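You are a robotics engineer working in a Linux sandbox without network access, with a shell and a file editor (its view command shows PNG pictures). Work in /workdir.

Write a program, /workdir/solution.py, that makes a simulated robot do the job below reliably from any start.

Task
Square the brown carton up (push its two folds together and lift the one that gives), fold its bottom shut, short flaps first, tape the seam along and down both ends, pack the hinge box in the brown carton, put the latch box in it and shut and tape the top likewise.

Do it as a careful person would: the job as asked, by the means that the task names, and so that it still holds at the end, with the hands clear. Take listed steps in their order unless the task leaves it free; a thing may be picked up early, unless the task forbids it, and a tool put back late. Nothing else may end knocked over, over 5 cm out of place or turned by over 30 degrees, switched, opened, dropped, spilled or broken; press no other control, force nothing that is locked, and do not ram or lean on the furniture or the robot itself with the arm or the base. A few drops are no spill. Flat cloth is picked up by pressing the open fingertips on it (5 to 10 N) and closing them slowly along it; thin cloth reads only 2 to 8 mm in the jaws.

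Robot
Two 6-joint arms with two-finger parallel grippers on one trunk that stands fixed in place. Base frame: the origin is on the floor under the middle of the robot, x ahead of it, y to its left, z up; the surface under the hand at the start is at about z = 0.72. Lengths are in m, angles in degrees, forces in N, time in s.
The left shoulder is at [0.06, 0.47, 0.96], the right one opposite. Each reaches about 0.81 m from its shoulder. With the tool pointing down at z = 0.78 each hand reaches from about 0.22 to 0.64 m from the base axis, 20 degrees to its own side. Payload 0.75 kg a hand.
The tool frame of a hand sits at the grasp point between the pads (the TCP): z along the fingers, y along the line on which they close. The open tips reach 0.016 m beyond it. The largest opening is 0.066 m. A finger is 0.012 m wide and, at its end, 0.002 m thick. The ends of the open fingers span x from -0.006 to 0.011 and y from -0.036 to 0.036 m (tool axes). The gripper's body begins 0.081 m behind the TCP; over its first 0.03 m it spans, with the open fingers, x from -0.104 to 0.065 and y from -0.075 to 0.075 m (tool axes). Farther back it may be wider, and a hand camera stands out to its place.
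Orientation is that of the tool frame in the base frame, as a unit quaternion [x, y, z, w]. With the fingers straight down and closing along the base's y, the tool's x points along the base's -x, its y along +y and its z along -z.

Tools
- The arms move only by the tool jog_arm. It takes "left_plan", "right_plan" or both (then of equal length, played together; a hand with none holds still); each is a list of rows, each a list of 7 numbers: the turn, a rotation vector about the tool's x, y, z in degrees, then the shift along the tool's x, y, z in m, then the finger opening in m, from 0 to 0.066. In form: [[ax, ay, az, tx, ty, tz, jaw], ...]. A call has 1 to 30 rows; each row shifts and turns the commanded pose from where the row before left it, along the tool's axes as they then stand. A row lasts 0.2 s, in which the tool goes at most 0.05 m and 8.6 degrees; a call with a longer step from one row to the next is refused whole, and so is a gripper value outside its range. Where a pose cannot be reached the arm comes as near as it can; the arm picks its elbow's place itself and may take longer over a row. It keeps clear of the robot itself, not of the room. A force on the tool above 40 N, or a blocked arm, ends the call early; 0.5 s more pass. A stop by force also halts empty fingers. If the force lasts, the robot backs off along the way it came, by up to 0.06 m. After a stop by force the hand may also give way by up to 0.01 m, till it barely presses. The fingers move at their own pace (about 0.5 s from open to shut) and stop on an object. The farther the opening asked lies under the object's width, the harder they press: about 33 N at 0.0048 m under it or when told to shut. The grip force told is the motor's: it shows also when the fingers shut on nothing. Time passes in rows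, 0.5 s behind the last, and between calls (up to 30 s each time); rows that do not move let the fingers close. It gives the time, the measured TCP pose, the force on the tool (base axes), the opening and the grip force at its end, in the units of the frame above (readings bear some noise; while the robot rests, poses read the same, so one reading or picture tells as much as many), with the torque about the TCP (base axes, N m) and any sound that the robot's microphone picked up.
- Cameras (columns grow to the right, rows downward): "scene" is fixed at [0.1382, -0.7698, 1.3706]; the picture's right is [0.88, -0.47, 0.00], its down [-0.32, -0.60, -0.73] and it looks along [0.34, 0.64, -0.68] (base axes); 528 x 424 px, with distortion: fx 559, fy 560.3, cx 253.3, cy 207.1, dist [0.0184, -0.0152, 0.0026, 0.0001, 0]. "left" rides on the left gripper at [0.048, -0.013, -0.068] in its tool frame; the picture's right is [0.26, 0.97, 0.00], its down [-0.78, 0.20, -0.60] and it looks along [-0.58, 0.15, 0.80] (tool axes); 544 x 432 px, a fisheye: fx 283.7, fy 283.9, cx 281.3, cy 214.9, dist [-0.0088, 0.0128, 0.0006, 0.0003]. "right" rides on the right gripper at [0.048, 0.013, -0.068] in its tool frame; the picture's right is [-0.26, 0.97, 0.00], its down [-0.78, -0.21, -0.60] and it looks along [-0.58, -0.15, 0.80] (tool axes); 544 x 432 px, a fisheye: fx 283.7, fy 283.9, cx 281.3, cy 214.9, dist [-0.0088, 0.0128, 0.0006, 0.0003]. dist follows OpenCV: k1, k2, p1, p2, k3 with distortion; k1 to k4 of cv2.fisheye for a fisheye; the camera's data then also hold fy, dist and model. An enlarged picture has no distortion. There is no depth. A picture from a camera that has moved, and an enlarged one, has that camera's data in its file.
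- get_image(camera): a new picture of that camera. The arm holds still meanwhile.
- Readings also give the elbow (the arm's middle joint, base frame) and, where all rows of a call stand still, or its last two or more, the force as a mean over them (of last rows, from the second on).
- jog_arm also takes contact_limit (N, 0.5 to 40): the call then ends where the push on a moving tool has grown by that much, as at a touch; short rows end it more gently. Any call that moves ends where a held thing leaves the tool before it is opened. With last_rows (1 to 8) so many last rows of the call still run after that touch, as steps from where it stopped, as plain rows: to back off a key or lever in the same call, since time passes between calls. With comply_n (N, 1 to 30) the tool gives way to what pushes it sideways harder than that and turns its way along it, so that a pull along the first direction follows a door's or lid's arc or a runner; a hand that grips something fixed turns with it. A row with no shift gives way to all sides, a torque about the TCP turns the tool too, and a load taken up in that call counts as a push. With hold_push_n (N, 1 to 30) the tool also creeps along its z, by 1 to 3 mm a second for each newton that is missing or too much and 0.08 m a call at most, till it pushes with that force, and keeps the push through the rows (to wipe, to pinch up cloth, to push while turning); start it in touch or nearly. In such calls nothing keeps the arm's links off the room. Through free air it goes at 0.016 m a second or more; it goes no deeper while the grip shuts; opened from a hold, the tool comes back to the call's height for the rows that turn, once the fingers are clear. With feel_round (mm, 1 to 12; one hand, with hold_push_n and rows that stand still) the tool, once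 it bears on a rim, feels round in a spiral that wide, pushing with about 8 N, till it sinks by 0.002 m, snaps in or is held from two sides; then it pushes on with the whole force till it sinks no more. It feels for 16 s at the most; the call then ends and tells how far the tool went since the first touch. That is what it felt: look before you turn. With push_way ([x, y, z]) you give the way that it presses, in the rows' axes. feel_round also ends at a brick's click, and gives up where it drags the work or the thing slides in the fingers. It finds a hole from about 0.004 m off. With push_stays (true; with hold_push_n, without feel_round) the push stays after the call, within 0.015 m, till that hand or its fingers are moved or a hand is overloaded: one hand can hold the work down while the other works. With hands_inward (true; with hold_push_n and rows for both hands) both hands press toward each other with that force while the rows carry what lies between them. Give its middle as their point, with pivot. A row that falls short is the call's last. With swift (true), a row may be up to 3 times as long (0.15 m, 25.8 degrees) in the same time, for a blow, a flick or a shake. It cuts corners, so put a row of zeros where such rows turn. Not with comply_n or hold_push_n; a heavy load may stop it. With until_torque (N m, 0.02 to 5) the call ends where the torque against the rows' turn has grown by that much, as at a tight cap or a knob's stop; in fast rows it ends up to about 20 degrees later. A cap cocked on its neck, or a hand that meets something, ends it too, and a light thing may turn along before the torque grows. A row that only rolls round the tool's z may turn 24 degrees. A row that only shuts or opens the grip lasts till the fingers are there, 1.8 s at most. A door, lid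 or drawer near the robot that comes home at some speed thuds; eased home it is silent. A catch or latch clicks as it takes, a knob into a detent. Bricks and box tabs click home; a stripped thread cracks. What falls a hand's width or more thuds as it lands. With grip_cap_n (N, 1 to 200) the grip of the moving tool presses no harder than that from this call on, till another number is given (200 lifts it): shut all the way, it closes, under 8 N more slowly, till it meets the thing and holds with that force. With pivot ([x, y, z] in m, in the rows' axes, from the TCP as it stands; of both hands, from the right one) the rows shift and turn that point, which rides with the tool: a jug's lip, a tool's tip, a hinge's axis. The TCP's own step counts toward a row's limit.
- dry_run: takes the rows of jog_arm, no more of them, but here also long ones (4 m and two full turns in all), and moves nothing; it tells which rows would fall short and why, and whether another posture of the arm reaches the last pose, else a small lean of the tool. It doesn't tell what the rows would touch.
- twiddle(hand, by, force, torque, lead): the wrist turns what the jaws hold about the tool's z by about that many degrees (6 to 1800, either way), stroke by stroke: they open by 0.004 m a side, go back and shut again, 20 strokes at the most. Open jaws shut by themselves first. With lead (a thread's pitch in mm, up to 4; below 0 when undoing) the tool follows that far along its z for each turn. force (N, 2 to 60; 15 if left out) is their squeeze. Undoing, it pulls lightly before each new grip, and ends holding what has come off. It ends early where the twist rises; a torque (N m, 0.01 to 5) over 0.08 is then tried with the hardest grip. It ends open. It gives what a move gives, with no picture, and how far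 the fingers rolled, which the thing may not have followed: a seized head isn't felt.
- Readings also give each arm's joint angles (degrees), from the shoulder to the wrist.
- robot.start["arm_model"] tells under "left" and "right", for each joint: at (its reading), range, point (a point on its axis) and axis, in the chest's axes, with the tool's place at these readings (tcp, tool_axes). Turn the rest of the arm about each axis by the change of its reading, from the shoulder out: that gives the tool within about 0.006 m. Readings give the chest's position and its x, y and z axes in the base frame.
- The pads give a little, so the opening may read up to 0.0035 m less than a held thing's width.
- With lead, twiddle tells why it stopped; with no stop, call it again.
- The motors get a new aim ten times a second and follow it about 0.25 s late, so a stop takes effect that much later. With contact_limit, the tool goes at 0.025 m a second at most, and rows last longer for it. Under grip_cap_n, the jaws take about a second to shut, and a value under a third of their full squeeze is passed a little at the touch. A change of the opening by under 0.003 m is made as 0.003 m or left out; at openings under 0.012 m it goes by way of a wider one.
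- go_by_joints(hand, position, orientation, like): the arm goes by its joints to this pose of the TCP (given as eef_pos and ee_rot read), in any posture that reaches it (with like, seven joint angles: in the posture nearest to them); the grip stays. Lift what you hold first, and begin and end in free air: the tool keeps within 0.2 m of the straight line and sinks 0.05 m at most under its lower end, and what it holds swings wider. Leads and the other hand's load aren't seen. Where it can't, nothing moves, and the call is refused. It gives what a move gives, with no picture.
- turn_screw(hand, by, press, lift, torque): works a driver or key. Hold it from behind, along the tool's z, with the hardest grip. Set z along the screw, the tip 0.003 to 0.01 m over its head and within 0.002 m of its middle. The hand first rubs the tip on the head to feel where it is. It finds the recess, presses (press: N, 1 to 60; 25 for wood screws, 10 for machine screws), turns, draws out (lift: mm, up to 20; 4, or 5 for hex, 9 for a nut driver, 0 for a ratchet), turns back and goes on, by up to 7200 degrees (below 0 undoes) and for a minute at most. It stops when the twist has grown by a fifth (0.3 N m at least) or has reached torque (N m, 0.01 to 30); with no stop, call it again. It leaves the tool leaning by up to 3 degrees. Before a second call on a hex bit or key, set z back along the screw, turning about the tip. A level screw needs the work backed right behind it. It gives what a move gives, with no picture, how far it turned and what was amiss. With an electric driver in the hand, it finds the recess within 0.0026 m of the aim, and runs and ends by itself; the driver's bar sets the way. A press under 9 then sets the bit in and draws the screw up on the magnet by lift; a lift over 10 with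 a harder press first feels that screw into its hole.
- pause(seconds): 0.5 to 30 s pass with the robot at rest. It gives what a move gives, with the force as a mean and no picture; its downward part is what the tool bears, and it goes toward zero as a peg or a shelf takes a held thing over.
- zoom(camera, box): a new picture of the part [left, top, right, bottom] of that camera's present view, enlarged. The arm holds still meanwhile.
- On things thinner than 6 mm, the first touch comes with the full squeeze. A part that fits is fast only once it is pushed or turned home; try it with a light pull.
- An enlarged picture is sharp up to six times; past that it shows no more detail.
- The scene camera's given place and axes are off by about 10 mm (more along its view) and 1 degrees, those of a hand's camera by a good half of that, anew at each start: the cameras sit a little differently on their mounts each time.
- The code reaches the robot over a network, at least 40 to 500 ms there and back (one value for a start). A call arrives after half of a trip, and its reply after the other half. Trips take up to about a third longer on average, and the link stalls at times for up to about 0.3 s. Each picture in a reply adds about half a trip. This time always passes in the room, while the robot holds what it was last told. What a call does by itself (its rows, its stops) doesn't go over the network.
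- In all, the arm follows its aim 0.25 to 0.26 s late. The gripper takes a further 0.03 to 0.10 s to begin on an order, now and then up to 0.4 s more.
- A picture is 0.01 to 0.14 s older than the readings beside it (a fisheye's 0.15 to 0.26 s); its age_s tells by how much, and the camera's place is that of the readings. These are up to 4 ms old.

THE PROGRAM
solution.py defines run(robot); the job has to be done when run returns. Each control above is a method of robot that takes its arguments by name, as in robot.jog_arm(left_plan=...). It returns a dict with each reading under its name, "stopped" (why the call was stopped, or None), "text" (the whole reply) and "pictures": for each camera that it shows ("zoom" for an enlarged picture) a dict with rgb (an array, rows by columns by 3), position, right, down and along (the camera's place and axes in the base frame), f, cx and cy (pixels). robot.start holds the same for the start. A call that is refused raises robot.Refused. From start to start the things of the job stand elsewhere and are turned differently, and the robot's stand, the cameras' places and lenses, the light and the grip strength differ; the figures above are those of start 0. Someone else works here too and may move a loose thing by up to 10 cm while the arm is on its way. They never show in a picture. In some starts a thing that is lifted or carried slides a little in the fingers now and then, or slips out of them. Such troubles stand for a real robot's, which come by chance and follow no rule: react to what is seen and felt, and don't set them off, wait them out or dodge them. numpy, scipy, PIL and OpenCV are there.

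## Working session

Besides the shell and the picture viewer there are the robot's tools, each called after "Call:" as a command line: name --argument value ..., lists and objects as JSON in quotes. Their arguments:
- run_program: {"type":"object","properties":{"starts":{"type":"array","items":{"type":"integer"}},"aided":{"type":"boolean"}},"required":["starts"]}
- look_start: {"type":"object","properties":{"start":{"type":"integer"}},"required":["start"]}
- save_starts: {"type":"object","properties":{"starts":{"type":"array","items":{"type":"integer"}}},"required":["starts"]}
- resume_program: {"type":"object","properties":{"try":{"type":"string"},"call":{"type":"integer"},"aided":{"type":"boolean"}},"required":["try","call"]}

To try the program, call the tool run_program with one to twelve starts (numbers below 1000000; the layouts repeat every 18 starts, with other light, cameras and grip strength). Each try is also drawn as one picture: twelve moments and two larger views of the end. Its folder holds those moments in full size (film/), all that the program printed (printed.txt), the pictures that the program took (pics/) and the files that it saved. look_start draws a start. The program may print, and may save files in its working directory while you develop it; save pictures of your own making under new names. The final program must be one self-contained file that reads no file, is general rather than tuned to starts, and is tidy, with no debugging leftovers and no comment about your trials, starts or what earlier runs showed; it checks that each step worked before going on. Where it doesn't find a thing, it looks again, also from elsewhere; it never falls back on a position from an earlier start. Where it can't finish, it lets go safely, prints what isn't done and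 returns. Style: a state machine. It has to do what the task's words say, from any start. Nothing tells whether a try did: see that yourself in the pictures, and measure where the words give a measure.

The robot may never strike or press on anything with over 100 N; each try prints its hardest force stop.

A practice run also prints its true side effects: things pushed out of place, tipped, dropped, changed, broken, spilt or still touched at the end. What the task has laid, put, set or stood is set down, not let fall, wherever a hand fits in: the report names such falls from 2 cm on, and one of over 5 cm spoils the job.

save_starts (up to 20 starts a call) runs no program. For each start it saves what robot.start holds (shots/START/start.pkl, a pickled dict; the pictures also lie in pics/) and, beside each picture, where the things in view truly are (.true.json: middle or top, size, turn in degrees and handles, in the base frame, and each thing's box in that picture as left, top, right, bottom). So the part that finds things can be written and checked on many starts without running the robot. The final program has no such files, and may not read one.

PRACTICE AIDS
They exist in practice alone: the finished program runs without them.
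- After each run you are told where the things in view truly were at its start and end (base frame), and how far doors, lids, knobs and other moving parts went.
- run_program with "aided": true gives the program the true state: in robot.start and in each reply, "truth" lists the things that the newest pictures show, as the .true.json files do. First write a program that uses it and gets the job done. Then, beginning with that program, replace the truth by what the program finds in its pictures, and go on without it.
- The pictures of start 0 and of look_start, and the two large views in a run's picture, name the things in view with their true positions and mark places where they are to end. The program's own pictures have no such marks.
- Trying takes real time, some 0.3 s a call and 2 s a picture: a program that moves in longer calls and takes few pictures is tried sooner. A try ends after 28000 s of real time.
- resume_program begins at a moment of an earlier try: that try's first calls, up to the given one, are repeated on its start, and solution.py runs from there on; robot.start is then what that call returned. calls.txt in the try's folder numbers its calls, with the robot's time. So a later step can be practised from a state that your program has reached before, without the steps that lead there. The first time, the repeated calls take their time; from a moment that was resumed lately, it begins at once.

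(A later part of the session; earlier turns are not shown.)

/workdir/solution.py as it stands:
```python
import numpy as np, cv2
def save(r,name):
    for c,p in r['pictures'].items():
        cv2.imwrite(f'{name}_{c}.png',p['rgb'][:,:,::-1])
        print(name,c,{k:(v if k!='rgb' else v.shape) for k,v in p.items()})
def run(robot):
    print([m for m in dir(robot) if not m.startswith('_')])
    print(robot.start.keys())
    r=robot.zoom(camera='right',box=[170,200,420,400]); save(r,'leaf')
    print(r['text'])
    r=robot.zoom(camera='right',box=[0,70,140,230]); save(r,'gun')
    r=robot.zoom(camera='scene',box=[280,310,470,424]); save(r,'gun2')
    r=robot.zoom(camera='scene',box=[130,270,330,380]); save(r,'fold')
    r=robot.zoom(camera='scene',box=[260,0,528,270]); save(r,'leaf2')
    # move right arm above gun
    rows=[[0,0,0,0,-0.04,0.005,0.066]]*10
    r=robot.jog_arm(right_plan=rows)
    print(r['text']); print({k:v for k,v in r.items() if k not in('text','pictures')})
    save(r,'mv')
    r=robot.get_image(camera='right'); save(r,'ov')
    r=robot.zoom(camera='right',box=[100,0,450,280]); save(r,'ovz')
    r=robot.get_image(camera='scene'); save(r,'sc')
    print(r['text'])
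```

View /workdir/runs/003_start0/film.png

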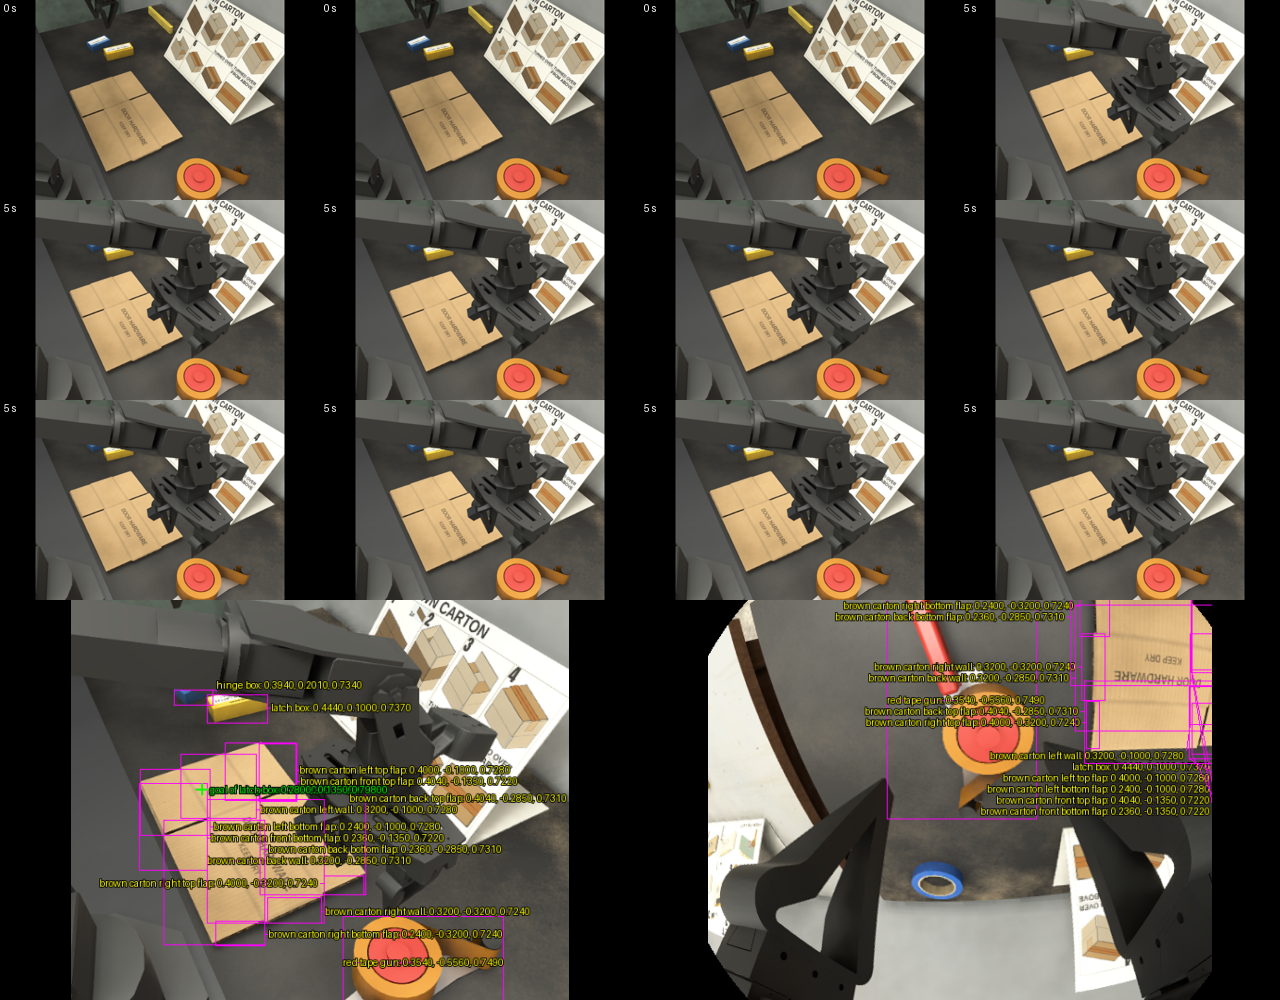

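```bash
cd /workdir; cat > mont.py <<'EOF'
import sys,cv2,numpy as np
def mont(files,out,cols=3,w=528,label=True):
    ims=[]
    for f in files:
        i=cv2.imread(f) if isinstance(f,str) else f
        s=w/max(i.shape[1],1); i=cv2.resize(i,(w,int(i.shape[0]*s)),interpolation=cv2.INTER_AREA if s<1 else cv2.INTER_CUBIC)
        if label and isinstance(f,str): cv2.putText(i,'/'.join(f.split('/')[-1:])[:-4],(4,14),0,0.5,(0,255,255),1)
        ims.append(i)
    rows=[]
    for r in range(0,len(ims),cols):
        row=ims[r:r+cols]; h=max(i.shape[0] for i in row)
        row=[np.pad(i,((0,h-i.shape[0]),(0,0),(0,0))) for i in row]
        while len(row)<cols: row.append(np.zeros_like(row[0]))
        rows.append(np.hstack(row))
    cv2.imwrite(out,np.vstack(rows))
if __name__=='__main__':
    mont(sys.argv[4:],sys.argv[1],int(sys.argv[2]),int(sys.argv[3]))
EOF
cd runs/003_start0; python3 -c "
import cv2
cv2.imwrite('leaf_r.png',cv2.imread('leaf_zoom.png')[::-1,::-1])"; python3 ../../mont.py ../../pics/m.png 3 600 leaf_r.png leaf2_zoom.png fold_zoom.png gun_zoom.png gun2_zoom.png ovz_zoom.png
```

```text
(no output)
```

View /workdir/pics/m.png

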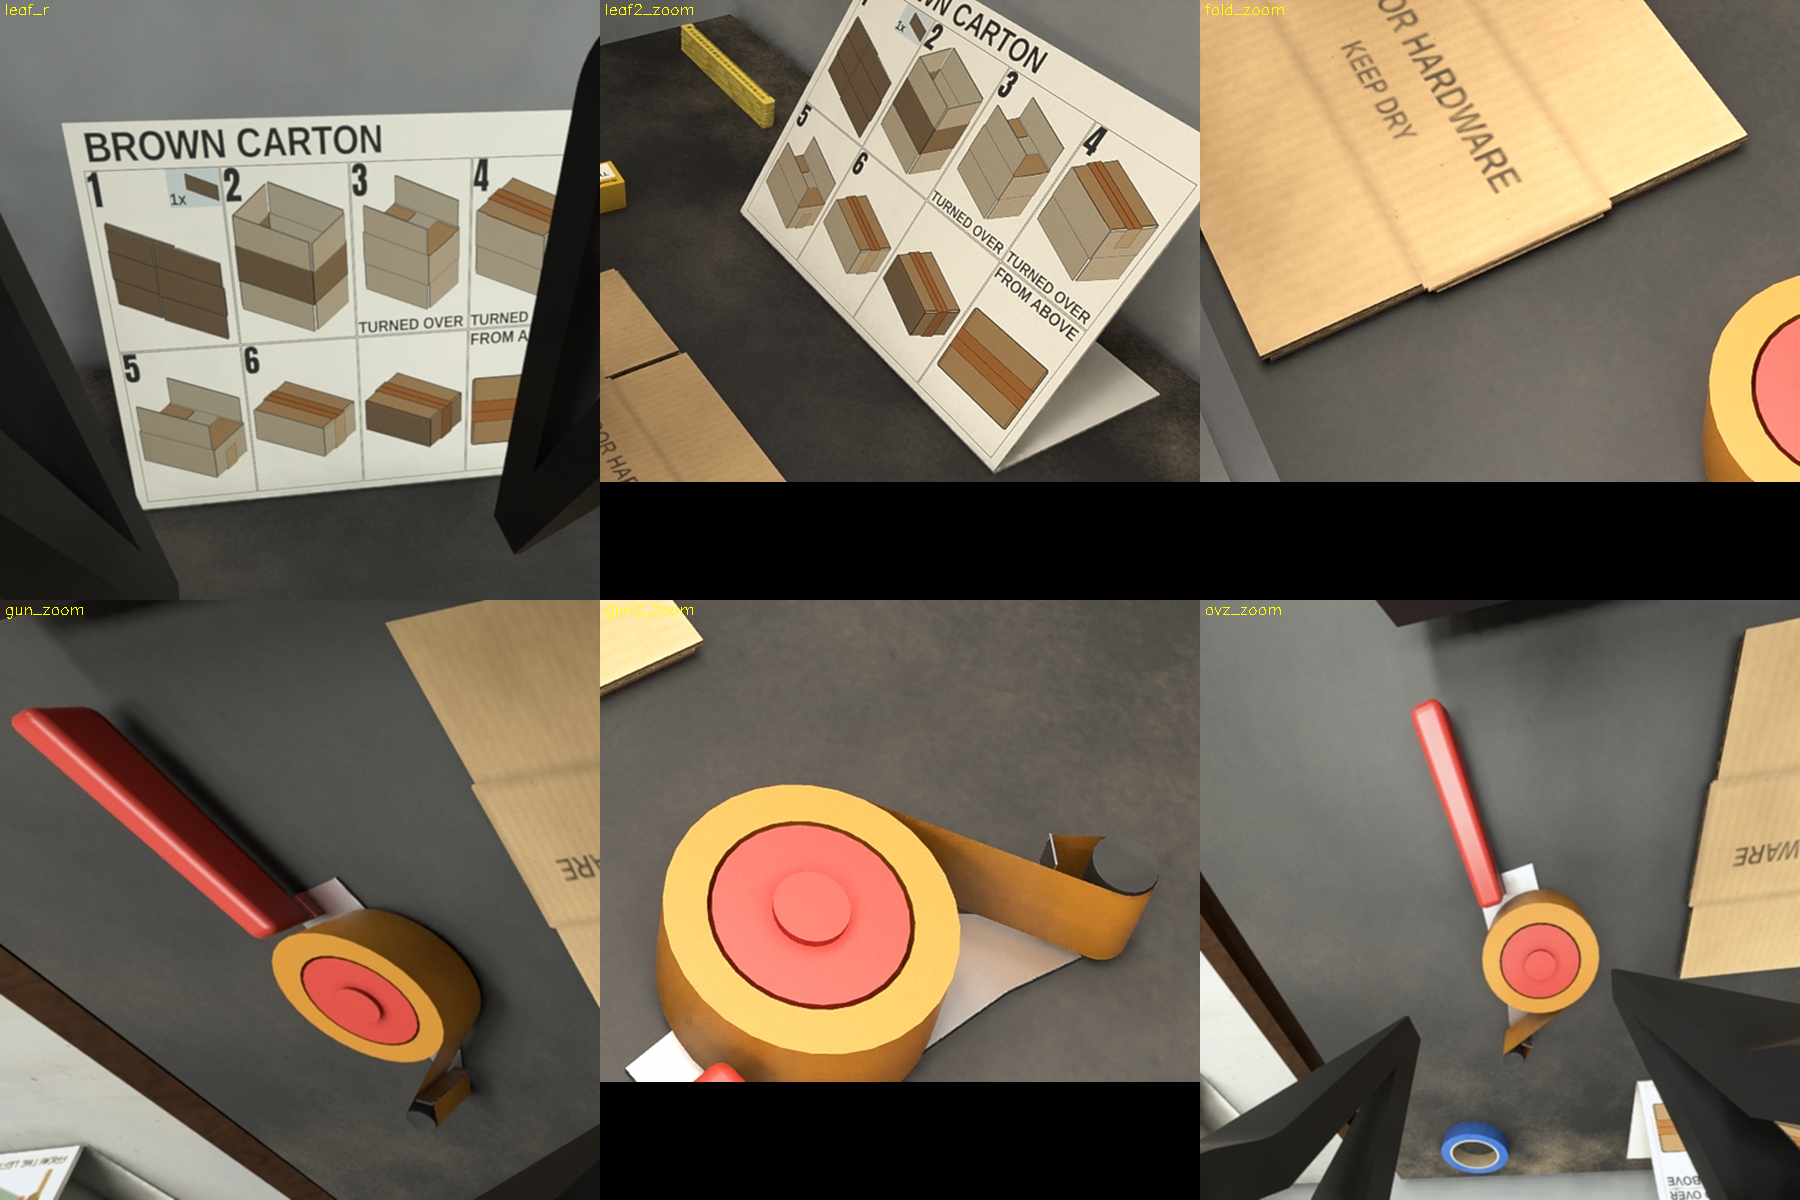

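```bash
mkdir -p /workdir/dev && cd /workdir/dev && cat > kin.py <<'EOF'
import numpy as np
from scipy.spatial.transform import Rotation as Rot

def unit(v):
    v = np.asarray(v, float)
    return v / np.linalg.norm(v)

def rot(axis, deg):
    return Rot.from_rotvec(unit(axis) * np.radians(deg)).as_matrix()

def rx(d): return rot([1, 0, 0], d)
def ry(d): return rot([0, 1, 0], d)
def rz(d): return rot([0, 0, 1], d)

def pose(p, R=np.eye(3)):
    T = np.eye(4); T[:3, :3] = R; T[:3, 3] = p
    return T

def inv(T):
    return pose(-T[:3, :3].T @ T[:3, 3], T[:3, :3].T)

def apply(T, p):
    return np.asarray(p, float) @ T[:3, :3].T + T[:3, 3]

def rotvec(R):
    return Rot.from_matrix(R).as_rotvec(degrees=True)

def aim(z, y):
    """Tool axes with the fingers along z and closing as nearly along y as can be."""
    z = unit(z); x = unit(np.cross(y, z))
    return np.column_stack([x, np.cross(z, x), z])

DOWN = aim([0, 0, -1], [0, 1, 0])
SIDE = {'left': 1, 'right': -1}
LIM = np.array([[-175, 175], [-104, 70], [2, 178], [-175, 175], [-105, 126], [-175, 175]], float)
UPPER, FORE, HAND, KNEE = 0.30594, 0.3, 0.1997, 11.31
TOOL0 = np.array([[0, 0, 1], [0, 1, 0], [-1, 0, 0]], float)

def chain(hand, q):
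    """Frames after each of the six joints, and the tool pose."""
    s = SIDE[hand]
    T = pose([0.06, 0.47 * s, 0.96], rz(-s * q[0])); F = [T]
    T = T @ pose([0, 0, 0], ry(q[1])); F.append(T)
    T = T @ pose([0.06, 0, 0.3], ry(q[2] - 90)); F.append(T)
    T = T @ pose([0.2, 0, 0], rx(-s * q[3])); F.append(T)
    T = T @ pose([0.1, 0, 0], ry(q[4])); F.append(T)
    T = T @ pose([0.1047, 0, 0], rx(-s * q[5])); F.append(T)
    return F, T @ pose([HAND - 0.1047, 0, 0], TOOL0)

def fk(hand, q):
    return chain(hand, q)[1]

def wrap(a):
    return (a + 180.0) % 360.0 - 180.0

def ik(hand, T, flip=False):
    """Joint angles (elbow up) for a tool pose, or None when the wrist is out of reach."""
    s = SIDE[hand]
    w = T[:3, 3] - HAND * T[:3, 2] - [0.06, 0.47 * s, 0.96]
    head = np.degrees(np.arctan2(w[1], w[0])); r = np.hypot(w[0], w[1]); d = np.linalg.norm(w)
    if d > UPPER + FORE - 1e-4: return None
    a = np.degrees(np.arccos((UPPER**2 + d * d - FORE**2) / (2 * UPPER * d)))
    b = np.degrees(np.arccos((UPPER**2 + FORE**2 - d * d) / (2 * UPPER * FORE)))
    q2 = np.degrees(np.arctan2(r, w[2])) - a - KNEE
    q3 = 180 - b + KNEE
    M = (rz(head) @ ry(q2 + q3 - 90)).T @ T[:3, :3] @ TOOL0.T
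    a4, a5, a6 = Rot.from_matrix(M).as_euler('XYX', degrees=True)
    if flip: a4, a5, a6 = wrap(a4 + 180), -a5, wrap(a6 + 180)
    return np.array([-s * head, q2, q3, -s * a4, a5, -s * a6])
EOF
python3 -c "
from kin import *
import pickle
np.set_printoptions(precision=4,suppress=True)
for i in range(3):
  d=pickle.load(open(f'../shots/{i}/start.pkl','rb'))
  for h in SIDE:
    q=np.delete(d[h+'_joint angles'],2); T=fk(h,q)
    print(h,T[:3,3]-d[h+'_eef_pos'], rotvec(T[:3,:3].T@Rot.from_quat(d[h+'_ee_rot']).as_matrix()), ik(h,T)-q)
"
cat > base.py <<'EOF'
import pickle, cv2
np.set_printoptions(precision=4, suppress=True, linewidth=160)
class Bot:
    def __init__(s, robot):
        s.robot = robot; s.r = robot.start; s.log = []; s.n = 0
        s.cmd = {h: s.meas(h) for h in SIDE}
        s.jaw = {h: s.r[h + '_finger_gap'] for h in SIDE}
        s.truth = {}; s.note(s.r)
    def note(s, r):
        for t in r.get('truth', []) or []: s.truth[t['name']] = t
    def call(s, name, **kw):
        r = getattr(s.robot, name)(**kw); s.n += 1
        s.log.append((name, kw, {k: v for k, v in r.items() if k != 'pictures'}, {h: s.cmd[h].copy() for h in SIDE}))
        if 'left_eef_pos' in r: s.r = r
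        s.note(r)
        return r
    def dump(s): pickle.dump(s.log, open('log.pkl', 'wb'))
    def meas(s, h): return pose(s.r[h + '_eef_pos'], Rot.from_quat(s.r[h + '_ee_rot']).as_matrix())
    def q(s, h): return np.delete(s.r[h + '_joint angles'], 2)
    def force(s, h): return np.array(s.r[h + '_wrist_force'])
    def show(s, tag, hands=('left', 'right')):
        for h in hands:
            M = s.meas(h); C = s.cmd[h]
            print(f"[{s.n}] {tag} {h[0]} p{M[:3,3]} d{np.round((M[:3,3]-C[:3,3])*1000,1)} dr{np.round(rotvec(M[:3,:3]@C[:3,:3].T),1)} F{s.force(h)} T{s.r[h+'_ft_torque']} gap {s.r[h+'_finger_gap']} g {s.r[h+'_grasp_force']} q{s.q(h)}", s.r['stopped'] or '')
        extra = [l for l in s.r['text'].split('\n') if not l.startswith(('clock', 'left_', 'right_', 'chest', 'right joints', 'left joints'))]
        if extra: print('    ', extra)
    def carton(s):
        t = s.truth; o = ''
        if 'brown carton' in t: c = t['brown carton']; o += f"c{c['centre']} yaw {c['yaw']} tilt {c['tilt']} "
        o += 'wall %s' % [t.get('brown carton %s wall' % w, {}).get('now') for w in ('left', 'right', 'back')]
        for e in ('bottom', 'top'):
            o += ' %s LRFB %s' % (e, [t.get('brown carton %s %s flap' % (w, e), {}).get('now') for w in ('left', 'right', 'front', 'back')])
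        print('    ', o)
    def go(s, left=None, right=None, step=0.03, turn=8.0, jaw=None, hold=0, **kw):
        """Each hand runs through its list of poses; both lists are played together."""
        paths = {h: ([p] if isinstance(p, np.ndarray) else list(p)) for h, p in (('left', left), ('right', right)) if p is not None}
        if jaw:
            for h in jaw: paths.setdefault(h, [s.cmd[h]])
            s.jaw.update(jaw)
        n = max(len(p) for p in paths.values())
        seq = {h: [s.cmd[h]] for h in paths}
        for i in range(n):
            seg = {h: (seq[h][-1], p[min(i, len(p) - 1)]) for h, p in paths.items()}
            k = max(max(np.linalg.norm(b[:3, 3] - a[:3, 3]) / step, np.linalg.norm(rotvec(a[:3, :3].T @ b[:3, :3])) / turn) for a, b in seg.values())
            k = max(1, int(np.ceil(k - 1e-6)))
            for h, (a, b) in seg.items():
                w = rotvec(a[:3, :3].T @ b[:3, :3])
                for j in range(1, k + 1):
                    seq[h].append(pose(a[:3, 3] + (b[:3, 3] - a[:3, 3]) * j / k, a[:3, :3] @ Rot.from_rotvec(w * j / k, degrees=True).as_matrix()))
        for h in seq: seq[h] += [seq[h][-1]] * hold
        m = len(next(iter(seq.values()))) - 1
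        for i in range(0, m, 30):
            plan = {}
            for h, P in seq.items():
                rows = []
                for a, b in zip(P[i:i + 30], P[i + 1:i + 31]):
                    D = inv(a) @ b
                    rows.append([*map(float, rotvec(D[:3, :3])), *map(float, D[:3, 3]), float(s.jaw[h])])
                plan[h + '_plan'] = rows; s.cmd[h] = P[min(i + 30, m)]
            r = s.call('jog_arm', **plan, **kw)
            if r['stopped']:
                for h in seq: s.cmd[h] = s.meas(h)
                break
        return r
    def pic(s, cam, name=None, box=None):
        r = s.call('zoom', camera=cam, box=box) if box else s.call('get_image', camera=cam)
        p = r['pictures']['zoom' if box else cam]
        if name: cv2.imwrite(name + '.png', p['rgb'][:, :, ::-1])
        return p
EOF
cat > mk.sh <<'EOF'
#!/bin/bash
# mk.sh exp.py : build solution.py from the library and one experiment
cd /workdir/dev; cat kin.py base.py "$@" > ../solution.py; python3 -m py_compile ../solution.py
EOF
chmod +x mk.sh
cat > e1.py <<'EOF'
def run(robot):
    b = Bot(robot); h='right'
    b.show('start')
    for p in ([0.35,-0.2,0.95],[0.45,-0.2,0.95],[0.45,-0.35,0.95],[0.3,-0.35,0.95],[0.3,-0.35,0.85],[0.3,-0.35,0.95],[0.35,-0.2,0.95]):
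        b.go(right=pose(p,DOWN)); b.show('mv',[h])
    for i in range(3):
        b.go(right=b.cmd[h],hold=2); b.show('still',[h])
    for i in range(6):
        b.go(right=pose([0,0,-0.002])@b.cmd[h]); b.show('small',[h])
    b.go(right=pose([0.32,-0.43,0.80],DOWN),jaw={h:0}); b.show('above',[h])
    for z in (0.76,0.745,0.74,0.735,0.73,0.725,0.72,0.715,0.71):
        b.go(right=pose([0.32,-0.43,z],DOWN),hold=2); b.show('down',[h])
    b.pic('scene','touch',[200,250,400,424])
    b.pic('right','touchr')
    for i in range(2):
        b.go(right=b.cmd[h],hold=2); b.show('still',[h])
    b.go(right=pose([0.32,-0.43,0.80],DOWN)); b.show('above',[h])
    b.go(right=pose([0.32,-0.43,0.70],DOWN),contact_limit=4); b.show('touch',[h])
    b.go(right=b.cmd[h],hold=2); b.show('still',[h])
    b.go(right=pose([0.32,-0.43,0.90],DOWN)); b.show('above',[h])
    # turn and shift together
    b.go(right=pose([0.40,-0.25,0.90],rx(60)@rz(30)@DOWN)); b.show('tilt',[h])
    b.go(right=pose([0.40,-0.25,0.90],rx(90)@rz(90)@DOWN)); b.show('tilt',[h])
    b.pic('scene','tilt')
    b.go(right=pose([0.32,-0.43,0.90],DOWN)); b.show('above',[h])
    b.dump()
EOF
./mk.sh e1.py
```

```text
left [ 0.0003 -0.0003  0.0004] [ 0.0252 -0.0115 -0.1   ] [ 0.      0.0001 -0.0004 -0.      0.0003  0.    ]
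right [ 0.0004  0.0001 -0.0001] [-0.0076  0.0803 -0.0149] [-0.      0.     -0.0003 -0.      0.0002  0.    ]
left [ 0.0007 -0.0003  0.0001] [-0.0737 -0.07    0.0138] [ 0.      0.0001 -0.0004 -0.      0.0003  0.    ]
right [ 0.0005 -0.0001 -0.    ] [-0.063  -0.019   0.0168] [-0.      0.     -0.0003  0.      0.0002 -0.    ]
left [ 0.0005 -0.      0.0004] [ 0.0079 -0.0338 -0.0001] [-0.      0.     -0.0003 -0.      0.0002 -0.    ]
right [0.0004 0.0003 0.0001] [-0.1333 -0.0633  0.0029] [-0.      0.     -0.0002  0.      0.0002 -0.    ]
```

Call:
run_program --starts '[0]' --aided true

```text
start 0: the program ran to its end; ended at 53 s after 38 calls; force stops 4, the hardest at 64 N; side effects: none; picture: runs/004_start0/film.png
truly, at the start (base frame, m): brown carton middle [0.32, -0.135, 0.722], turned -90.0 degrees; hinge box middle [0.394, 0.201, 0.734], turned -170.0 degrees; brown carton inside top [0.28, -0.135, 0.798], turned -90.0 degrees; latch box middle [0.444, 0.1, 0.737], turned 175.0 degrees; brown carton left wall middle [0.32, -0.1, 0.728], turned to 2.0 degrees (shut 90.0, open 0.0); brown carton left top flap middle [0.4, -0.1, 0.728], turned to 0.0 degrees (shut 90.0, open 0.0); brown carton left bottom flap middle [0.24, -0.1, 0.728], turned to 0.0 degrees (shut 90.0, open 0.0); brown carton front top flap middle [0.404, -0.135, 0.722], turned to 0.0 degrees (shut 90.0, open 0.0); brown carton front bottom flap middle [0.236, -0.135, 0.722], turned to 0.0 degrees (shut 90.0, open 0.0); brown carton back wall middle [0.32, -0.285, 0.731], turned to 178.0 degrees (shut 90.0, open 0.0); brown carton back top flap middle [0.404, -0.285, 0.731], turned to 0.0 degrees (shut 90.0, open 0.0); brown carton back bottom flap middle [0.236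, -0.285, 0.731], turned to 0.0 degrees (shut 90.0, open 0.0); brown carton right wall middle [0.32, -0.32, 0.724], turned to 2.0 degrees (shut 90.0, open 0.0); brown carton right top flap middle [0.4, -0.32, 0.724], turned to -0.0 degrees (shut 90.0, open 0.0); brown carton right bottom flap middle [0.24, -0.32, 0.724], turned to -0.0 degrees (shut 90.0, open 0.0); leaflet middle [0.699, -0.21, 0.853], turned -90.0 degrees
truly, at the end (base frame, m): brown carton middle [0.32, -0.135, 0.722], turned -90.0 degrees; hinge box middle [0.394, 0.201, 0.734], turned -170.0 degrees; brown carton inside top [0.28, -0.135, 0.798], turned -90.0 degrees; latch box middle [0.444, 0.1, 0.737], turned 175.0 degrees; red tape gun middle [0.354, -0.556, 0.749], turned 10.0 degrees; brown carton right wall middle [0.32, -0.32, 0.724], turned to 2.0 degrees (shut 90.0, open 0.0); brown carton right top flap middle [0.4, -0.32, 0.724], turned to -0.0 degrees (shut 90.0, open 0.0); brown carton right bottom flap middle [0.24, -0.32, 0.724], turned to -0.0 degrees (shut 90.0, open 0.0); brown carton back wall middle [0.32, -0.285, 0.731], turned to 178.0 degrees (shut 90.0, open 0.0); brown carton back top flap middle [0.404, -0.285, 0.731], turned to 0.0 degrees (shut 90.0, open 0.0); brown carton back bottom flap middle [0.236, -0.285, 0.731], turned to 0.0 degrees (shut 90.0, open 0.0); brown carton left wall middle [0.32, -0.1, 0.728], turned to 2.0 degrees (shut 90.0, open 0.0); brown carton left top flap middle [0.4, -0.1, 0.728], turned to 0.0 degrees (shut 90.0, open 0.0); brown carton left bottom flap middle [0.24, -0.1, 0.728], turned to 0.0 degrees (shut 90.0, open 0.0); brown carton front top flap middle [0.404, -0.135, 0.722], turned to 0.0 degrees (shut 90.0, open 0.0);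 brown carton front bottom flap middle [0.236, -0.135, 0.722], turned to 0.0 degrees (shut 90.0, open 0.0)
truly, parts that move: brown carton left wall turns from 90 (shut) to 0 (open) degrees: 2 at the start, 2 to 2 on the way, 2 at the end; brown carton left top flap turns from 90 (shut) to 0 (open) degrees: 0 at the start, 0 to 0 on the way, 0 at the end; brown carton left bottom flap turns from 90 (shut) to 0 (open) degrees: 0 at the start, 0 to 0 on the way, 0 at the end; brown carton front top flap turns from 90 (shut) to 0 (open) degrees: 0 at the start, 0 to 0 on the way, 0 at the end; brown carton front bottom flap turns from 90 (shut) to 0 (open) degrees: 0 at the start, 0 to 0 on the way, 0 at the end; brown carton back wall turns from 90 (shut) to 0 (open) degrees: 178 at the start, 178 to 178 on the way, 178 at the end; brown carton back top flap turns from 90 (shut) to 0 (open) degrees: 0 at the start, 0 to 0 on the way, 0 at the end; brown carton back bottom flap turns from 90 (shut) to 0 (open) degrees: 0 at the start, 0 to 0 on the way, 0 at the end
nded pose is now the measured one
     ['stops so far: 4, the hardest at 64 N', 'stopped in row 2 (right hand): the force on the tool passed its limit at 55 N (the readings are from after the stop); the commanded pose is now the measured one']
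[29] still r p[ 0.3223 -0.4274  0.7355] d[0.  0.  0.1] dr[ 0.   0.  -0.2] F[-2.7  1.3  5.3] T[0.0, -0.02, 0.11] gap 0.0 g 0.1 q[  9.   21.  139.8   1.   18.    7.9] 
     ['stops so far: 4, the hardest at 64 N']
[30] still r p[ 0.3223 -0.4274  0.7355] d[0.  0.  0.1] dr[ 0.   0.  -0.2] F[-1.5  0.7  5.1] T[-0.01, 0.03, 0.07] gap 0.0 g 0.0 q[  9.   21.  139.8   1.   18.    7.9] 
     ['stops so far: 4, the hardest at 64 N']
[31] above r p[ 0.3146 -0.4305  0.7932] d[-5.4 -0.5 -6.8] dr[-0.3  0.8 -0.3] F[-0.8 -1.8 -7.6] T[0.07, -0.22, -0.01] gap 0.0 g 0.0 q[  8.9   8.5 139.8  -0.2  32.6   9.4] 
     ['stops so far: 4, the hardest at 64 N']
[32] touch r p[ 0.3182 -0.4299  0.7913] d[0. 0. 0.] dr[0. 0. 0.] F[ 2.6 -1.3 -4.3] T[0.06, -0.26, 0.0] gap 0.0 g 0.0 q[  8.9   8.9 139.7  -0.3  31.4   9.5] stopped in row 1 (right hand): the force on the tool changed by as much as was asked; the commanded pose now lies on the row's line, as far along as the tool got
     ['stops so far: 4, the hardest at 64 N', "stopped in row 1 (right hand): the force on the tool changed by as much as was asked; the commanded pose now lies on the row's line, as far along as the tool got"]
[33] still r p[ 0.3177 -0.43    0.7914] d[-0.5 -0.1  0.1] dr[-0.1  0.2 -0. ] F[ 2.   0.1 -4.8] T[0.06, -0.26, 0.0] gap 0.0 g 0.0 q[  8.9   8.9 139.7  -0.3  31.7   9.5] 
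     ['stops so far: 4, the hardest at 64 N']
[34] above r p[ 0.3174 -0.4307  0.8962] d[-2.6 -0.7 -3.8] dr[-0.2  0.8  0.1] F[ 0.5  1.1 -6.9] T[-0.01, -0.25, 0.03] gap 0.0 g 0.1 q[  8.7  -8.3 132.7   0.   56.4   8.6] 
     ['stops so far: 4, the hardest at 64 N']
[35] tilt r p[ 0.4007 -0.2525  0.903 ] d[ 0.7 -2.5  3. ] dr[-0.5 -0.2 -0.2] F[-7.9 -1.7  2.8] T[-0.27, -0.07, -0.12] gap 0.0 g 0.1 q[  7.6  17.  121.7  73.9  62.7 -72.7] 
     ['stops so far: 4, the hardest at 64 N']
[36] tilt r p[ 0.4001 -0.249   0.9039] d[0.1 1.  3.9] dr[-0.6 -0.1  0.2] F[-5.8  2.1  6. ] T[-0.28, 0.03, -0.17] gap 0.0 g 0.1 q[   3.6   33.4  121.6   92.8   88.1 -155.2] 
     ['stops so far: 4, the hardest at 64 N']
[38] above r p[ 0.3205 -0.4318  0.9032] d[ 0.5 -1.8  3.2] dr[ 0.3 -0.9 -0.1] F[-7.1 -2.7 -1.2] T[0.13, -0.19, -0.01] gap 0.0 g 0.1 q[  8.2  -9.6 132.6   0.2  56.2   8.1] 
     ['stops so far: 4, the hardest at 64 N']
```

```bash
cd /workdir; d=$(ls -d runs/* | tail -1); echo $d; cut -c1-220 $d/printed.txt
```

```text
runs/004_start0
[0] start l p[0.3438 0.0836 1.0001] d[0. 0. 0.] dr[0. 0. 0.] F[ 1.  -1.2  0.4] T[0.03, 0.03, 0.0] gap 0.066 g 0.0 q[53.7 25.2 65.9  0.  89.5 53.6] 
[0] start r p[ 0.3219 -0.1461  1.0328] d[0. 0. 0.] dr[0. 0. 0.] F[ 0.8 -0.5  0.2] T[0.03, 0.03, 0.01] gap 0.066 g 0.0 q[51.  11.6 80.2  0.  88.8 50.9] 
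[1] mv r p[ 0.3474 -0.1971  0.9438] d[-2.6  2.9 -6.2] dr[-0.9  0.9 -0.3] F[8.6 9.3 0.6] T[-0.12, 0.25, -0.09] gap 0.066 g 0.1 q[43.6 11.4 97.8  0.  72.1 43.8] 
[2] mv r p[ 0.4465 -0.1985  0.9544] d[-3.5  1.5  4.4] dr[ 0.3 -0.3 -0.1] F[-10.7  -7.2  -3.3] T[0.08, -0.18, -0.03] gap 0.066 g 0.1 q[35.  23.9 76.9  0.1 78.8 35.1] 
[3] mv r p[ 0.4507 -0.3472  0.9408] d[ 0.7  2.8 -9.2] dr[ 0.3  1.4 -0.1] F[13.2  4.  -0.2] T[-0.15, 0.23, -0.01] gap 0.066 g 0.0 q[17.1 13.9 94.8  0.7 72.5 17. ] 
[4] mv r p[ 0.3021 -0.3485  0.9475] d[ 2.1  1.5 -2.5] dr[ 0.5  0.6 -0.1] F[8.3 3.4 0.8] T[-0.04, 0.24, 0.0] gap 0.066 g 0.0 q[ 26.1 -11.8 125.1   0.8  67.1  25.9] 
[5] mv r p[ 0.3023 -0.3458  0.8572] d[2.3 4.2 7.2] dr[ 1.1 -0.8 -0.1] F[-0.1  0.8  5.1] T[-0.09, 0.24, -0.01] gap 0.066 g 0.0 q[ 26.6  -2.  135.1   0.9  45.7  26. ] 
[6] mv r p[ 0.2985 -0.3502  0.9428] d[-1.5 -0.2 -7.2] dr[ 0.3  0.9 -0.2] F[ 1.6  1.3 -6.4] T[0.19, -0.16, -0.03] gap 0.066 g 0.1 q[ 26.2 -12.  126.3   0.8  66.4  26. ] 
[7] mv r p[ 0.3497 -0.2033  0.9536] d[-0.3 -3.3  3.6] dr[ 0.7 -0.5  0. ] F[-6.5 -6.3 -2.6] T[0.24, -0.14, 0.0] gap 0.066 g 0.2 q[42.5  9.1 99.1  0.3 71.1 42.4] 
[8] still r p[ 0.3505 -0.2023  0.9539] d[ 0.5 -2.3  3.9] dr[ 0.7 -0.5  0. ] F[-7.9 -7.7 -2.7] T[0.23, -0.16, 0.01] gap 0.066 g 0.0 q[42.5  9.3 98.8  0.3 71.2 42.4] 
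[9] still r p[ 0.3507 -0.2021  0.954 ] d[ 0.7 -2.1  4. ] dr[ 0.7 -0.5  0. ] F[-7.  -6.9 -1.9] T[0.2, -0.17, -0.02] gap 0.066 g 0.0 q[42.6  9.3 98.8  0.3 71.2 42.4] 
[10] still r p[ 0.3507 -0.2019  0.9541] d[ 0.7 -1.9  4.1] dr[ 0.7 -0.5  0. ] F[-5.4 -6.3 -0.5] T[0.23, -0.13, 0.01] gap 0.066 g 0.0 q[42.6  9.3 98.7  0.3 71.2 42.4] 
[11] small r p[ 0.3505 -0.2016  0.9531] d[ 0.5 -1.6  5.1] dr[ 0.7 -0.5  0. ] F[-3.6 -4.8  1.1] T[-0.12, 0.25, 0.0] gap 0.066 g 0.1 q[42.6  9.4 98.7  0.3 71.2 42.5] 
[12] small r p[ 0.351 -0.201  0.953] d[ 1. -1.  7.] dr[ 0.9 -0.6  0. ] F[1.1 0.4 4.9] T[-0.19, 0.25, 0.05] gap 0.066 g 0.0 q[42.6  9.4 98.7  0.3 70.9 42.5] 
[13] small r p[ 0.3515 -0.2004  0.9511] d[ 1.5 -0.4  7.1] dr[ 0.9 -0.6  0. ] F[ 0.7 -0.8  4.8] T[-0.17, 0.27, 0.0] gap 0.066 g 0.1 q[42.6  9.7 98.8  0.3 70.5 42.5] 
[14] small r p[ 0.3518 -0.2     0.9493] d[1.8 0.  7.3] dr[ 0.9 -0.6  0. ] F[1.  0.5 5.1] T[-0.15, 0.26, -0.01] gap 0.066 g 0.1 q[42.6  9.8 99.   0.3 70.2 42.5] 
[15] small r p[ 0.3519 -0.2001  0.9477] d[ 1.9 -0.1  7.7] dr[ 0.9 -0.7  0. ] F[ 1.5 -0.6  3.7] T[-0.2, 0.23, -0.01] gap 0.066 g 0.0 q[42.6  9.9 99.2  0.3 69.9 42.5] 
[16] small r p[ 0.3511 -0.2004  0.9454] d[ 1.1 -0.4  7.4] dr[ 0.9 -0.6  0. ] F[0.7 0.2 4.2] T[-0.13, 0.23, 0.0] gap 0.066 g 0.0 q[42.7  9.9 99.6  0.3 69.5 42.6] 
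[17] above r p[ 0.3229 -0.4258  0.8045] d[2.9 4.2 4.5] dr[ 0.8 -1.   0.2] F[1.9 0.8 5.8] T[-0.04, 0.26, 0.05] gap 0.0 g 25.3 q[  9.    6.4 139.    1.2  33.5   7.8] 
[18] down r p[ 0.3239 -0.4267  0.7648] d[3.9 3.3 4.8] dr[ 0.8 -0.9 -0.2] F[1.8 0.5 4.5] T[-0.07, 0.28, 0.02] gap 0.0 g 25.2 q[  8.8  14.8 139.6   1.6  24.6   7.5] 
[19] down r p[ 0.3225 -0.427   0.7492] d[2.5 3.  4.2] dr[ 0.8 -0.6 -0.2] F[-2.2 -0.5  5.1] T[-0.06, 0.25, 0.03] gap 0.0 g 25.5 q[  8.8  18.1 139.6   1.8  21.7   7.2] 
[20] down r p[ 0.3224 -0.4267  0.7434] d[2.4 3.3 3.4] dr[ 0.8 -0.6 -0.1] F[-2.6 -0.8  5.2] T[-0.05, 0.31, 0.08] gap 0.0 g 25.8 q[  8.8  19.4 139.6   2.   20.4   7.1] 
[21] down r p[ 0.3226 -0.4267  0.7389] d[2.6 3.3 3.9] dr[ 0.8 -0.7 -0.2] F[-0.8 -0.8  5.9] T[-0.06, 0.34, 0.07] gap 0.0 g 25.6 q[  8.9  20.4 139.5   2.1  19.3   7. ] 
[22] down r p[ 0.3221 -0.4268  0.7355] d[2.1 3.2 5.5] dr[ 0.8 -0.7 -0.1] F[-6.1 -2.  18.3] T[-0.06, 0.22, 0.01] gap 0.0 g 26.2 q[  8.9  21.2 139.5   2.2  18.6   6.9] 
[23] down r p[ 0.3224 -0.4273  0.7353] d[0. 0. 0.] dr[0. 0. 0.] F[-1.2 -0.5 17.3] T[0.01, 0.12, 0.03] gap 0.0 g 0.1 q[  9.   21.1 139.7   1.3  18.2   5.9] stopped in row 3 (right hand): the force on the tool passed its l
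     ['stops so far: 1, the hardest at 46 N', 'stopped in row 3 (right hand): the force on the tool passed its limit at 46 N (the readings are from after the stop); the commanded pose is now the measured one']
[24] down r p[ 0.3224 -0.4274  0.7354] d[0. 0. 0.] dr[0. 0. 0.] F[-1.9  0.5  7.5] T[0.0, -0.01, -0.01] gap 0.0 g 0.1 q[  8.7  21.1 139.7   2.3  18.3   7.1] stopped in row 3 (right hand): the force on the tool passed its 
     ['stops so far: 2, the hardest at 52 N', 'stopped in row 3 (right hand): the force on the tool passed its limit at 52 N (the readings are from after the stop); the commanded pose is now the measured one']
[25] down r p[ 0.3223 -0.4274  0.7354] d[0. 0. 0.] dr[0. 0. 0.] F[-2.4  0.6  7.9] T[0.03, 0.0, 0.03] gap 0.0 g 0.1 q[  8.9  21.1 139.8   1.3  18.    7.6] stopped in row 3 (right hand): the force on the tool passed its li
     ['stops so far: 3, the hardest at 64 N', 'stopped in row 3 (right hand): the force on the tool passed its limit at 64 N (the readings are from after the stop); the commanded pose is now the measured one']
[26] down r p[ 0.3223 -0.4274  0.7354] d[0. 0. 0.] dr[0. 0. 0.] F[-2.4  0.9  8.6] T[0.02, 0.03, 0.02] gap 0.0 g 0.1 q[  9.   21.1 139.8   0.9  18.    7.9] stopped in row 2 (right hand): the force on the tool passed its l
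     ['stops so far: 4, the hardest at 64 N', 'stopped in row 2 (right hand): the force on the tool passed its limit at 55 N (the readings are from after the stop); the commanded pose is now the measured one']
[29] still r p[ 0.3223 -0.4274  0.7355] d[0.  0.  0.1] dr[ 0.   0.  -0.2] F[-2.7  1.3  5.3] T[0.0, -0.02, 0.11] gap 0.0 g 0.1 q[  9.   21.  139.8   1.   18.    7.9] 
     ['stops so far: 4, the hardest at 64 N']
[30] still r p[ 0.3223 -0.4274  0.7355] d[0.  0.  0.1] dr[ 0.   0.  -0.2] F[-1.5  0.7  5.1] T[-0.01, 0.03, 0.07] gap 0.0 g 0.0 q[  9.   21.  139.8   1.   18.    7.9] 
     ['stops so far: 4, the hardest at 64 N']
[31] above r p[ 0.3146 -0.4305  0.7932] d[-5.4 -0.5 -6.8] dr[-0.3  0.8 -0.3] F[-0.8 -1.8 -7.6] T[0.07, -0.22, -0.01] gap 0.0 g 0.0 q[  8.9   8.5 139.8  -0.2  32.6   9.4] 
     ['stops so far: 4, the hardest at 64 N']
[32] touch r p[ 0.3182 -0.4299  0.7913] d[0. 0. 0.] dr[0. 0. 0.] F[ 2.6 -1.3 -4.3] T[0.06, -0.26, 0.0] gap 0.0 g 0.0 q[  8.9   8.9 139.7  -0.3  31.4   9.5] stopped in row 1 (right hand): the force on the tool changed by 
     ['stops so far: 4, the hardest at 64 N', "stopped in row 1 (right hand): the force on the tool changed by as much as was asked; the commanded pose now lies on the row's line, as far along as the tool got"]
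[33] still r p[ 0.3177 -0.43    0.7914] d[-0.5 -0.1  0.1] dr[-0.1  0.2 -0. ] F[ 2.   0.1 -4.8] T[0.06, -0.26, 0.0] gap 0.0 g 0.0 q[  8.9   8.9 139.7  -0.3  31.7   9.5] 
     ['stops so far: 4, the hardest at 64 N']
[34] above r p[ 0.3174 -0.4307  0.8962] d[-2.6 -0.7 -3.8] dr[-0.2  0.8  0.1] F[ 0.5  1.1 -6.9] T[-0.01, -0.25, 0.03] gap 0.0 g 0.1 q[  8.7  -8.3 132.7   0.   56.4   8.6] 
     ['stops so far: 4, the hardest at 64 N']
[35] tilt r p[ 0.4007 -0.2525  0.903 ] d[ 0.7 -2.5  3. ] dr[-0.5 -0.2 -0.2] F[-7.9 -1.7  2.8] T[-0.27, -0.07, -0.12] gap 0.0 g 0.1 q[  7.6  17.  121.7  73.9  62.7 -72.7] 
     ['stops so far: 4, the hardest at 64 N']
[36] tilt r p[ 0.4001 -0.249   0.9039] d[0.1 1.  3.9] dr[-0.6 -0.1  0.2] F[-5.8  2.1  6. ] T[-0.28, 0.03, -0.17] gap 0.0 g 0.1 q[   3.6   33.4  121.6   92.8   88.1 -155.2] 
     ['stops so far: 4, the hardest at 64 N']
[38] above r p[ 0.3205 -0.4318  0.9032] d[ 0.5 -1.8  3.2] dr[ 0.3 -0.9 -0.1] F[-7.1 -2.7 -1.2] T[0.13, -0.19, -0.01] gap 0.0 g 0.1 q[  8.2  -9.6 132.6   0.2  56.2   8.1] 
     ['stops so far: 4, the hardest at 64 N']
```

```bash
cd /workdir/dev && python3 - <<'EOF'
s=open('base.py').read()
s=s.replace("class Bot:","_f=open('log.txt','a')\ndef print(*a):\n    _f.write(' '.join(map(str,a))+'\\n'); _f.flush()\nclass Bot:")
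s=s.replace("'right joints', 'left joints'))]","'right joints', 'left joints','stops so far','stopped in'))]")
open('base.py','w').write(s)
EOF
cat > last.sh <<'EOF'
#!/bin/bash
# last.sh [cols width] : print log of the newest run and make a montage of its saved pictures
d=$(ls -d /workdir/runs/* | tail -1); echo $d; cut -c1-${CUT:-230} $d/log.txt | tail -${TAIL:-70}; tail -5 $d/printed.txt | cut -c1-300
f=$(ls $d/v*.png 2>/dev/null); [ -n "$f" ] && python3 /workdir/mont.py /workdir/pics/m.png ${1:-3} ${2:-528} $f; true
EOF
chmod +x last.sh
cat > e2.py <<'EOF'
def tip(p,R): return pose(np.array(p)-0.016*R[:,2],R)
def run(robot):
    b = Bot(robot)
    # gripper portraits
    b.go(left=pose([0.42,0.13,0.90],DOWN), right=pose([0.36,-0.10,0.98],aim([0,1,-0.5],[-1,0,0])))
    b.show('portrait')
    b.pic('right','v0',[130,20,430,260])
    b.go(left=pose([0.42,0.13,0.90],rz(-90)@DOWN),jaw={'left':0.0},hold=2)
    b.show('portrait')
    b.pic('right','v1',[130,20,430,260])
    RL=aim([0,-1,-1],[1,0,0]); RR=aim([0,1,-1],[-1,0,0])
    x=0.32
    b.go(left=tip([x,-0.005,0.85],RL),right=tip([x,-0.42,0.85],RR),jaw={'left':0.05,'right':0.05})
    b.go(left=tip([x,-0.005,0.74],RL),right=tip([x,-0.42,0.74],RR),step=0.02); b.show('low')
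    for z in (0.73,0.725,0.721):
        b.go(left=tip([x,-0.005,z],RL),right=tip([x,-0.42,z],RR),step=0.004); b.show('low')
    b.pic('scene','v2'); b.pic('left','v3'); b.pic('right','v4')
    b.go(left=tip([x,-0.022,0.722],RL),right=tip([x,-0.40,0.722],RR),step=0.004); b.show('in'); b.carton()
    b.go(right=tip([x,-0.385,0.722],RR),step=0.004); b.show('in'); b.carton()
    b.pic('scene','v5')
    for th in (15,30,45,60,75,85):
        t=np.radians(th)
        b.go(right=tip([x,-0.245-0.138*np.cos(t)-0.003*np.sin(t),0.722+0.138*np.sin(t)],RR),step=0.008); b.show('arc%d'%th); b.carton()
    b.pic('scene','v6')
    b.go(right=pose([0,-0.1,0])@b.cmd['right'],step=0.01); b.carton()
    b.call('pause',seconds=5); b.pic('scene','v7'); b.carton()
    b.dump()
EOF
./mk.sh e2.py
```

```text
(no output)
```

Call:
run_program --starts '[0]' --aided true

```text
start 0: the program ran to its end; ended at 39 s after 25 calls; force stops 2, the hardest at 42 N; side effects: none; picture: runs/005_start0/film.png
truly, at the start (base frame, m): brown carton middle [0.32, -0.135, 0.722], turned -90.0 degrees; hinge box middle [0.394, 0.201, 0.734], turned -170.0 degrees; brown carton inside top [0.28, -0.135, 0.798], turned -90.0 degrees; latch box middle [0.444, 0.1, 0.737], turned 175.0 degrees; brown carton left wall middle [0.32, -0.1, 0.728], turned to 2.0 degrees (shut 90.0, open 0.0); brown carton left top flap middle [0.4, -0.1, 0.728], turned to 0.0 degrees (shut 90.0, open 0.0); brown carton left bottom flap middle [0.24, -0.1, 0.728], turned to 0.0 degrees (shut 90.0, open 0.0); brown carton front top flap middle [0.404, -0.135, 0.722], turned to 0.0 degrees (shut 90.0, open 0.0); brown carton front bottom flap middle [0.236, -0.135, 0.722], turned to 0.0 degrees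 (shut 90.0, open 0.0); brown carton back wall middle [0.32, -0.285, 0.731], turned to 178.0 degrees (shut 90.0, open 0.0); brown carton back top flap middle [0.404, -0.285, 0.731], turned to 0.0 degrees (shut 90.0, open 0.0); brown carton back bottom flap middle [0.236, -0.285, 0.731], turned to 0.0 degrees (shut 90.0, open 0.0); brown carton right wall middle [0.32, -0.32, 0.724], turned to 2.0 degrees (shut 90.0, open 0.0); brown carton right top flap middle [0.4, -0.32, 0.724], turned to -0.0 degrees (shut 90.0, open 0.0); brown carton right bottom flap middle [0.24, -0.32, 0.724], turned to -0.0 degrees (shut 90.0, open 0.0); leaflet middle [0.699, -0.21, 0.853], turned -90.0 degrees
truly, at the end (base frame, m): brown carton middle [0.32, -0.135, 0.722], turned -90.0 degrees; hinge box middle [0.394, 0.201, 0.734], turned -170.0 degrees; brown carton inside top [0.28, -0.135, 0.798], turned -90.0 degrees; latch box middle [0.444, 0.1, 0.737], turned 175.0 degrees; brown carton left wall middle [0.32, -0.1, 0.728], turned to 2.0 degrees (shut 90.0, open 0.0); brown carton left bottom flap middle [0.24, -0.1, 0.728], turned to 0.0 degrees (shut 90.0, open 0.0); brown carton left top flap middle [0.4, -0.1, 0.728], turned to 0.0 degrees (shut 90.0, open 0.0); brown carton right wall middle [0.32, -0.32, 0.724], turned to 2.0 degrees (shut 90.0, open 0.0); brown carton front bottom flap middle [0.236, -0.135, 0.722], turned to 0.0 degrees (shut 90.0, open 0.0); brown carton back wall middle [0.32, -0.285, 0.731], turned to 178.0 degrees (shut 90.0, open 0.0); brown carton right bottom flap middle [0.24, -0.32, 0.724], turned to -0.0 degrees (shut 90.0, open 0.0); brown carton front top flap middle [0.404, -0.135, 0.722], turned to 0.0 degrees (shut 90.0, open 0.0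); brown carton back bottom flap middle [0.236, -0.285, 0.731], turned to 0.0 degrees (shut 90.0, open 0.0); brown carton right top flap middle [0.4, -0.32, 0.724], turned to -0.0 degrees (shut 90.0, open 0.0); brown carton back top flap middle [0.404, -0.285, 0.731], turned to 0.0 degrees (shut 90.0, open 0.0); red tape gun middle [0.354, -0.556, 0.749], turned 10.0 degrees
truly, parts that move: brown carton left wall turns from 90 (shut) to 0 (open) degrees: 2 at the start, 2 to 2 on the way, 2 at the end; brown carton left top flap turns from 90 (shut) to 0 (open) degrees: 0 at the start, 0 to 0 on the way, 0 at the end; brown carton left bottom flap turns from 90 (shut) to 0 (open) degrees: 0 at the start, 0 to 0 on the way, 0 at the end; brown carton front top flap turns from 90 (shut) to 0 (open) degrees: 0 at the start, 0 to 0 on the way, 0 at the end; brown carton front bottom flap turns from 90 (shut) to 0 (open) degrees: 0 at the start, 0 to 0 on the way, 0 at the end; brown carton back wall turns from 90 (shut) to 0 (open) degrees: 178 at the start, 178 to 178 on the way, 178 at the end; brown carton back top flap turns from 90 (shut) to 0 (open) degrees: 0 at the start, 0 to 0 on the way, 0 at the end; brown carton back bottom flap turns from 90 (shut) to 0 (open) degrees: 0 at the start, 0 to 0 on the way, 0 at the end
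```

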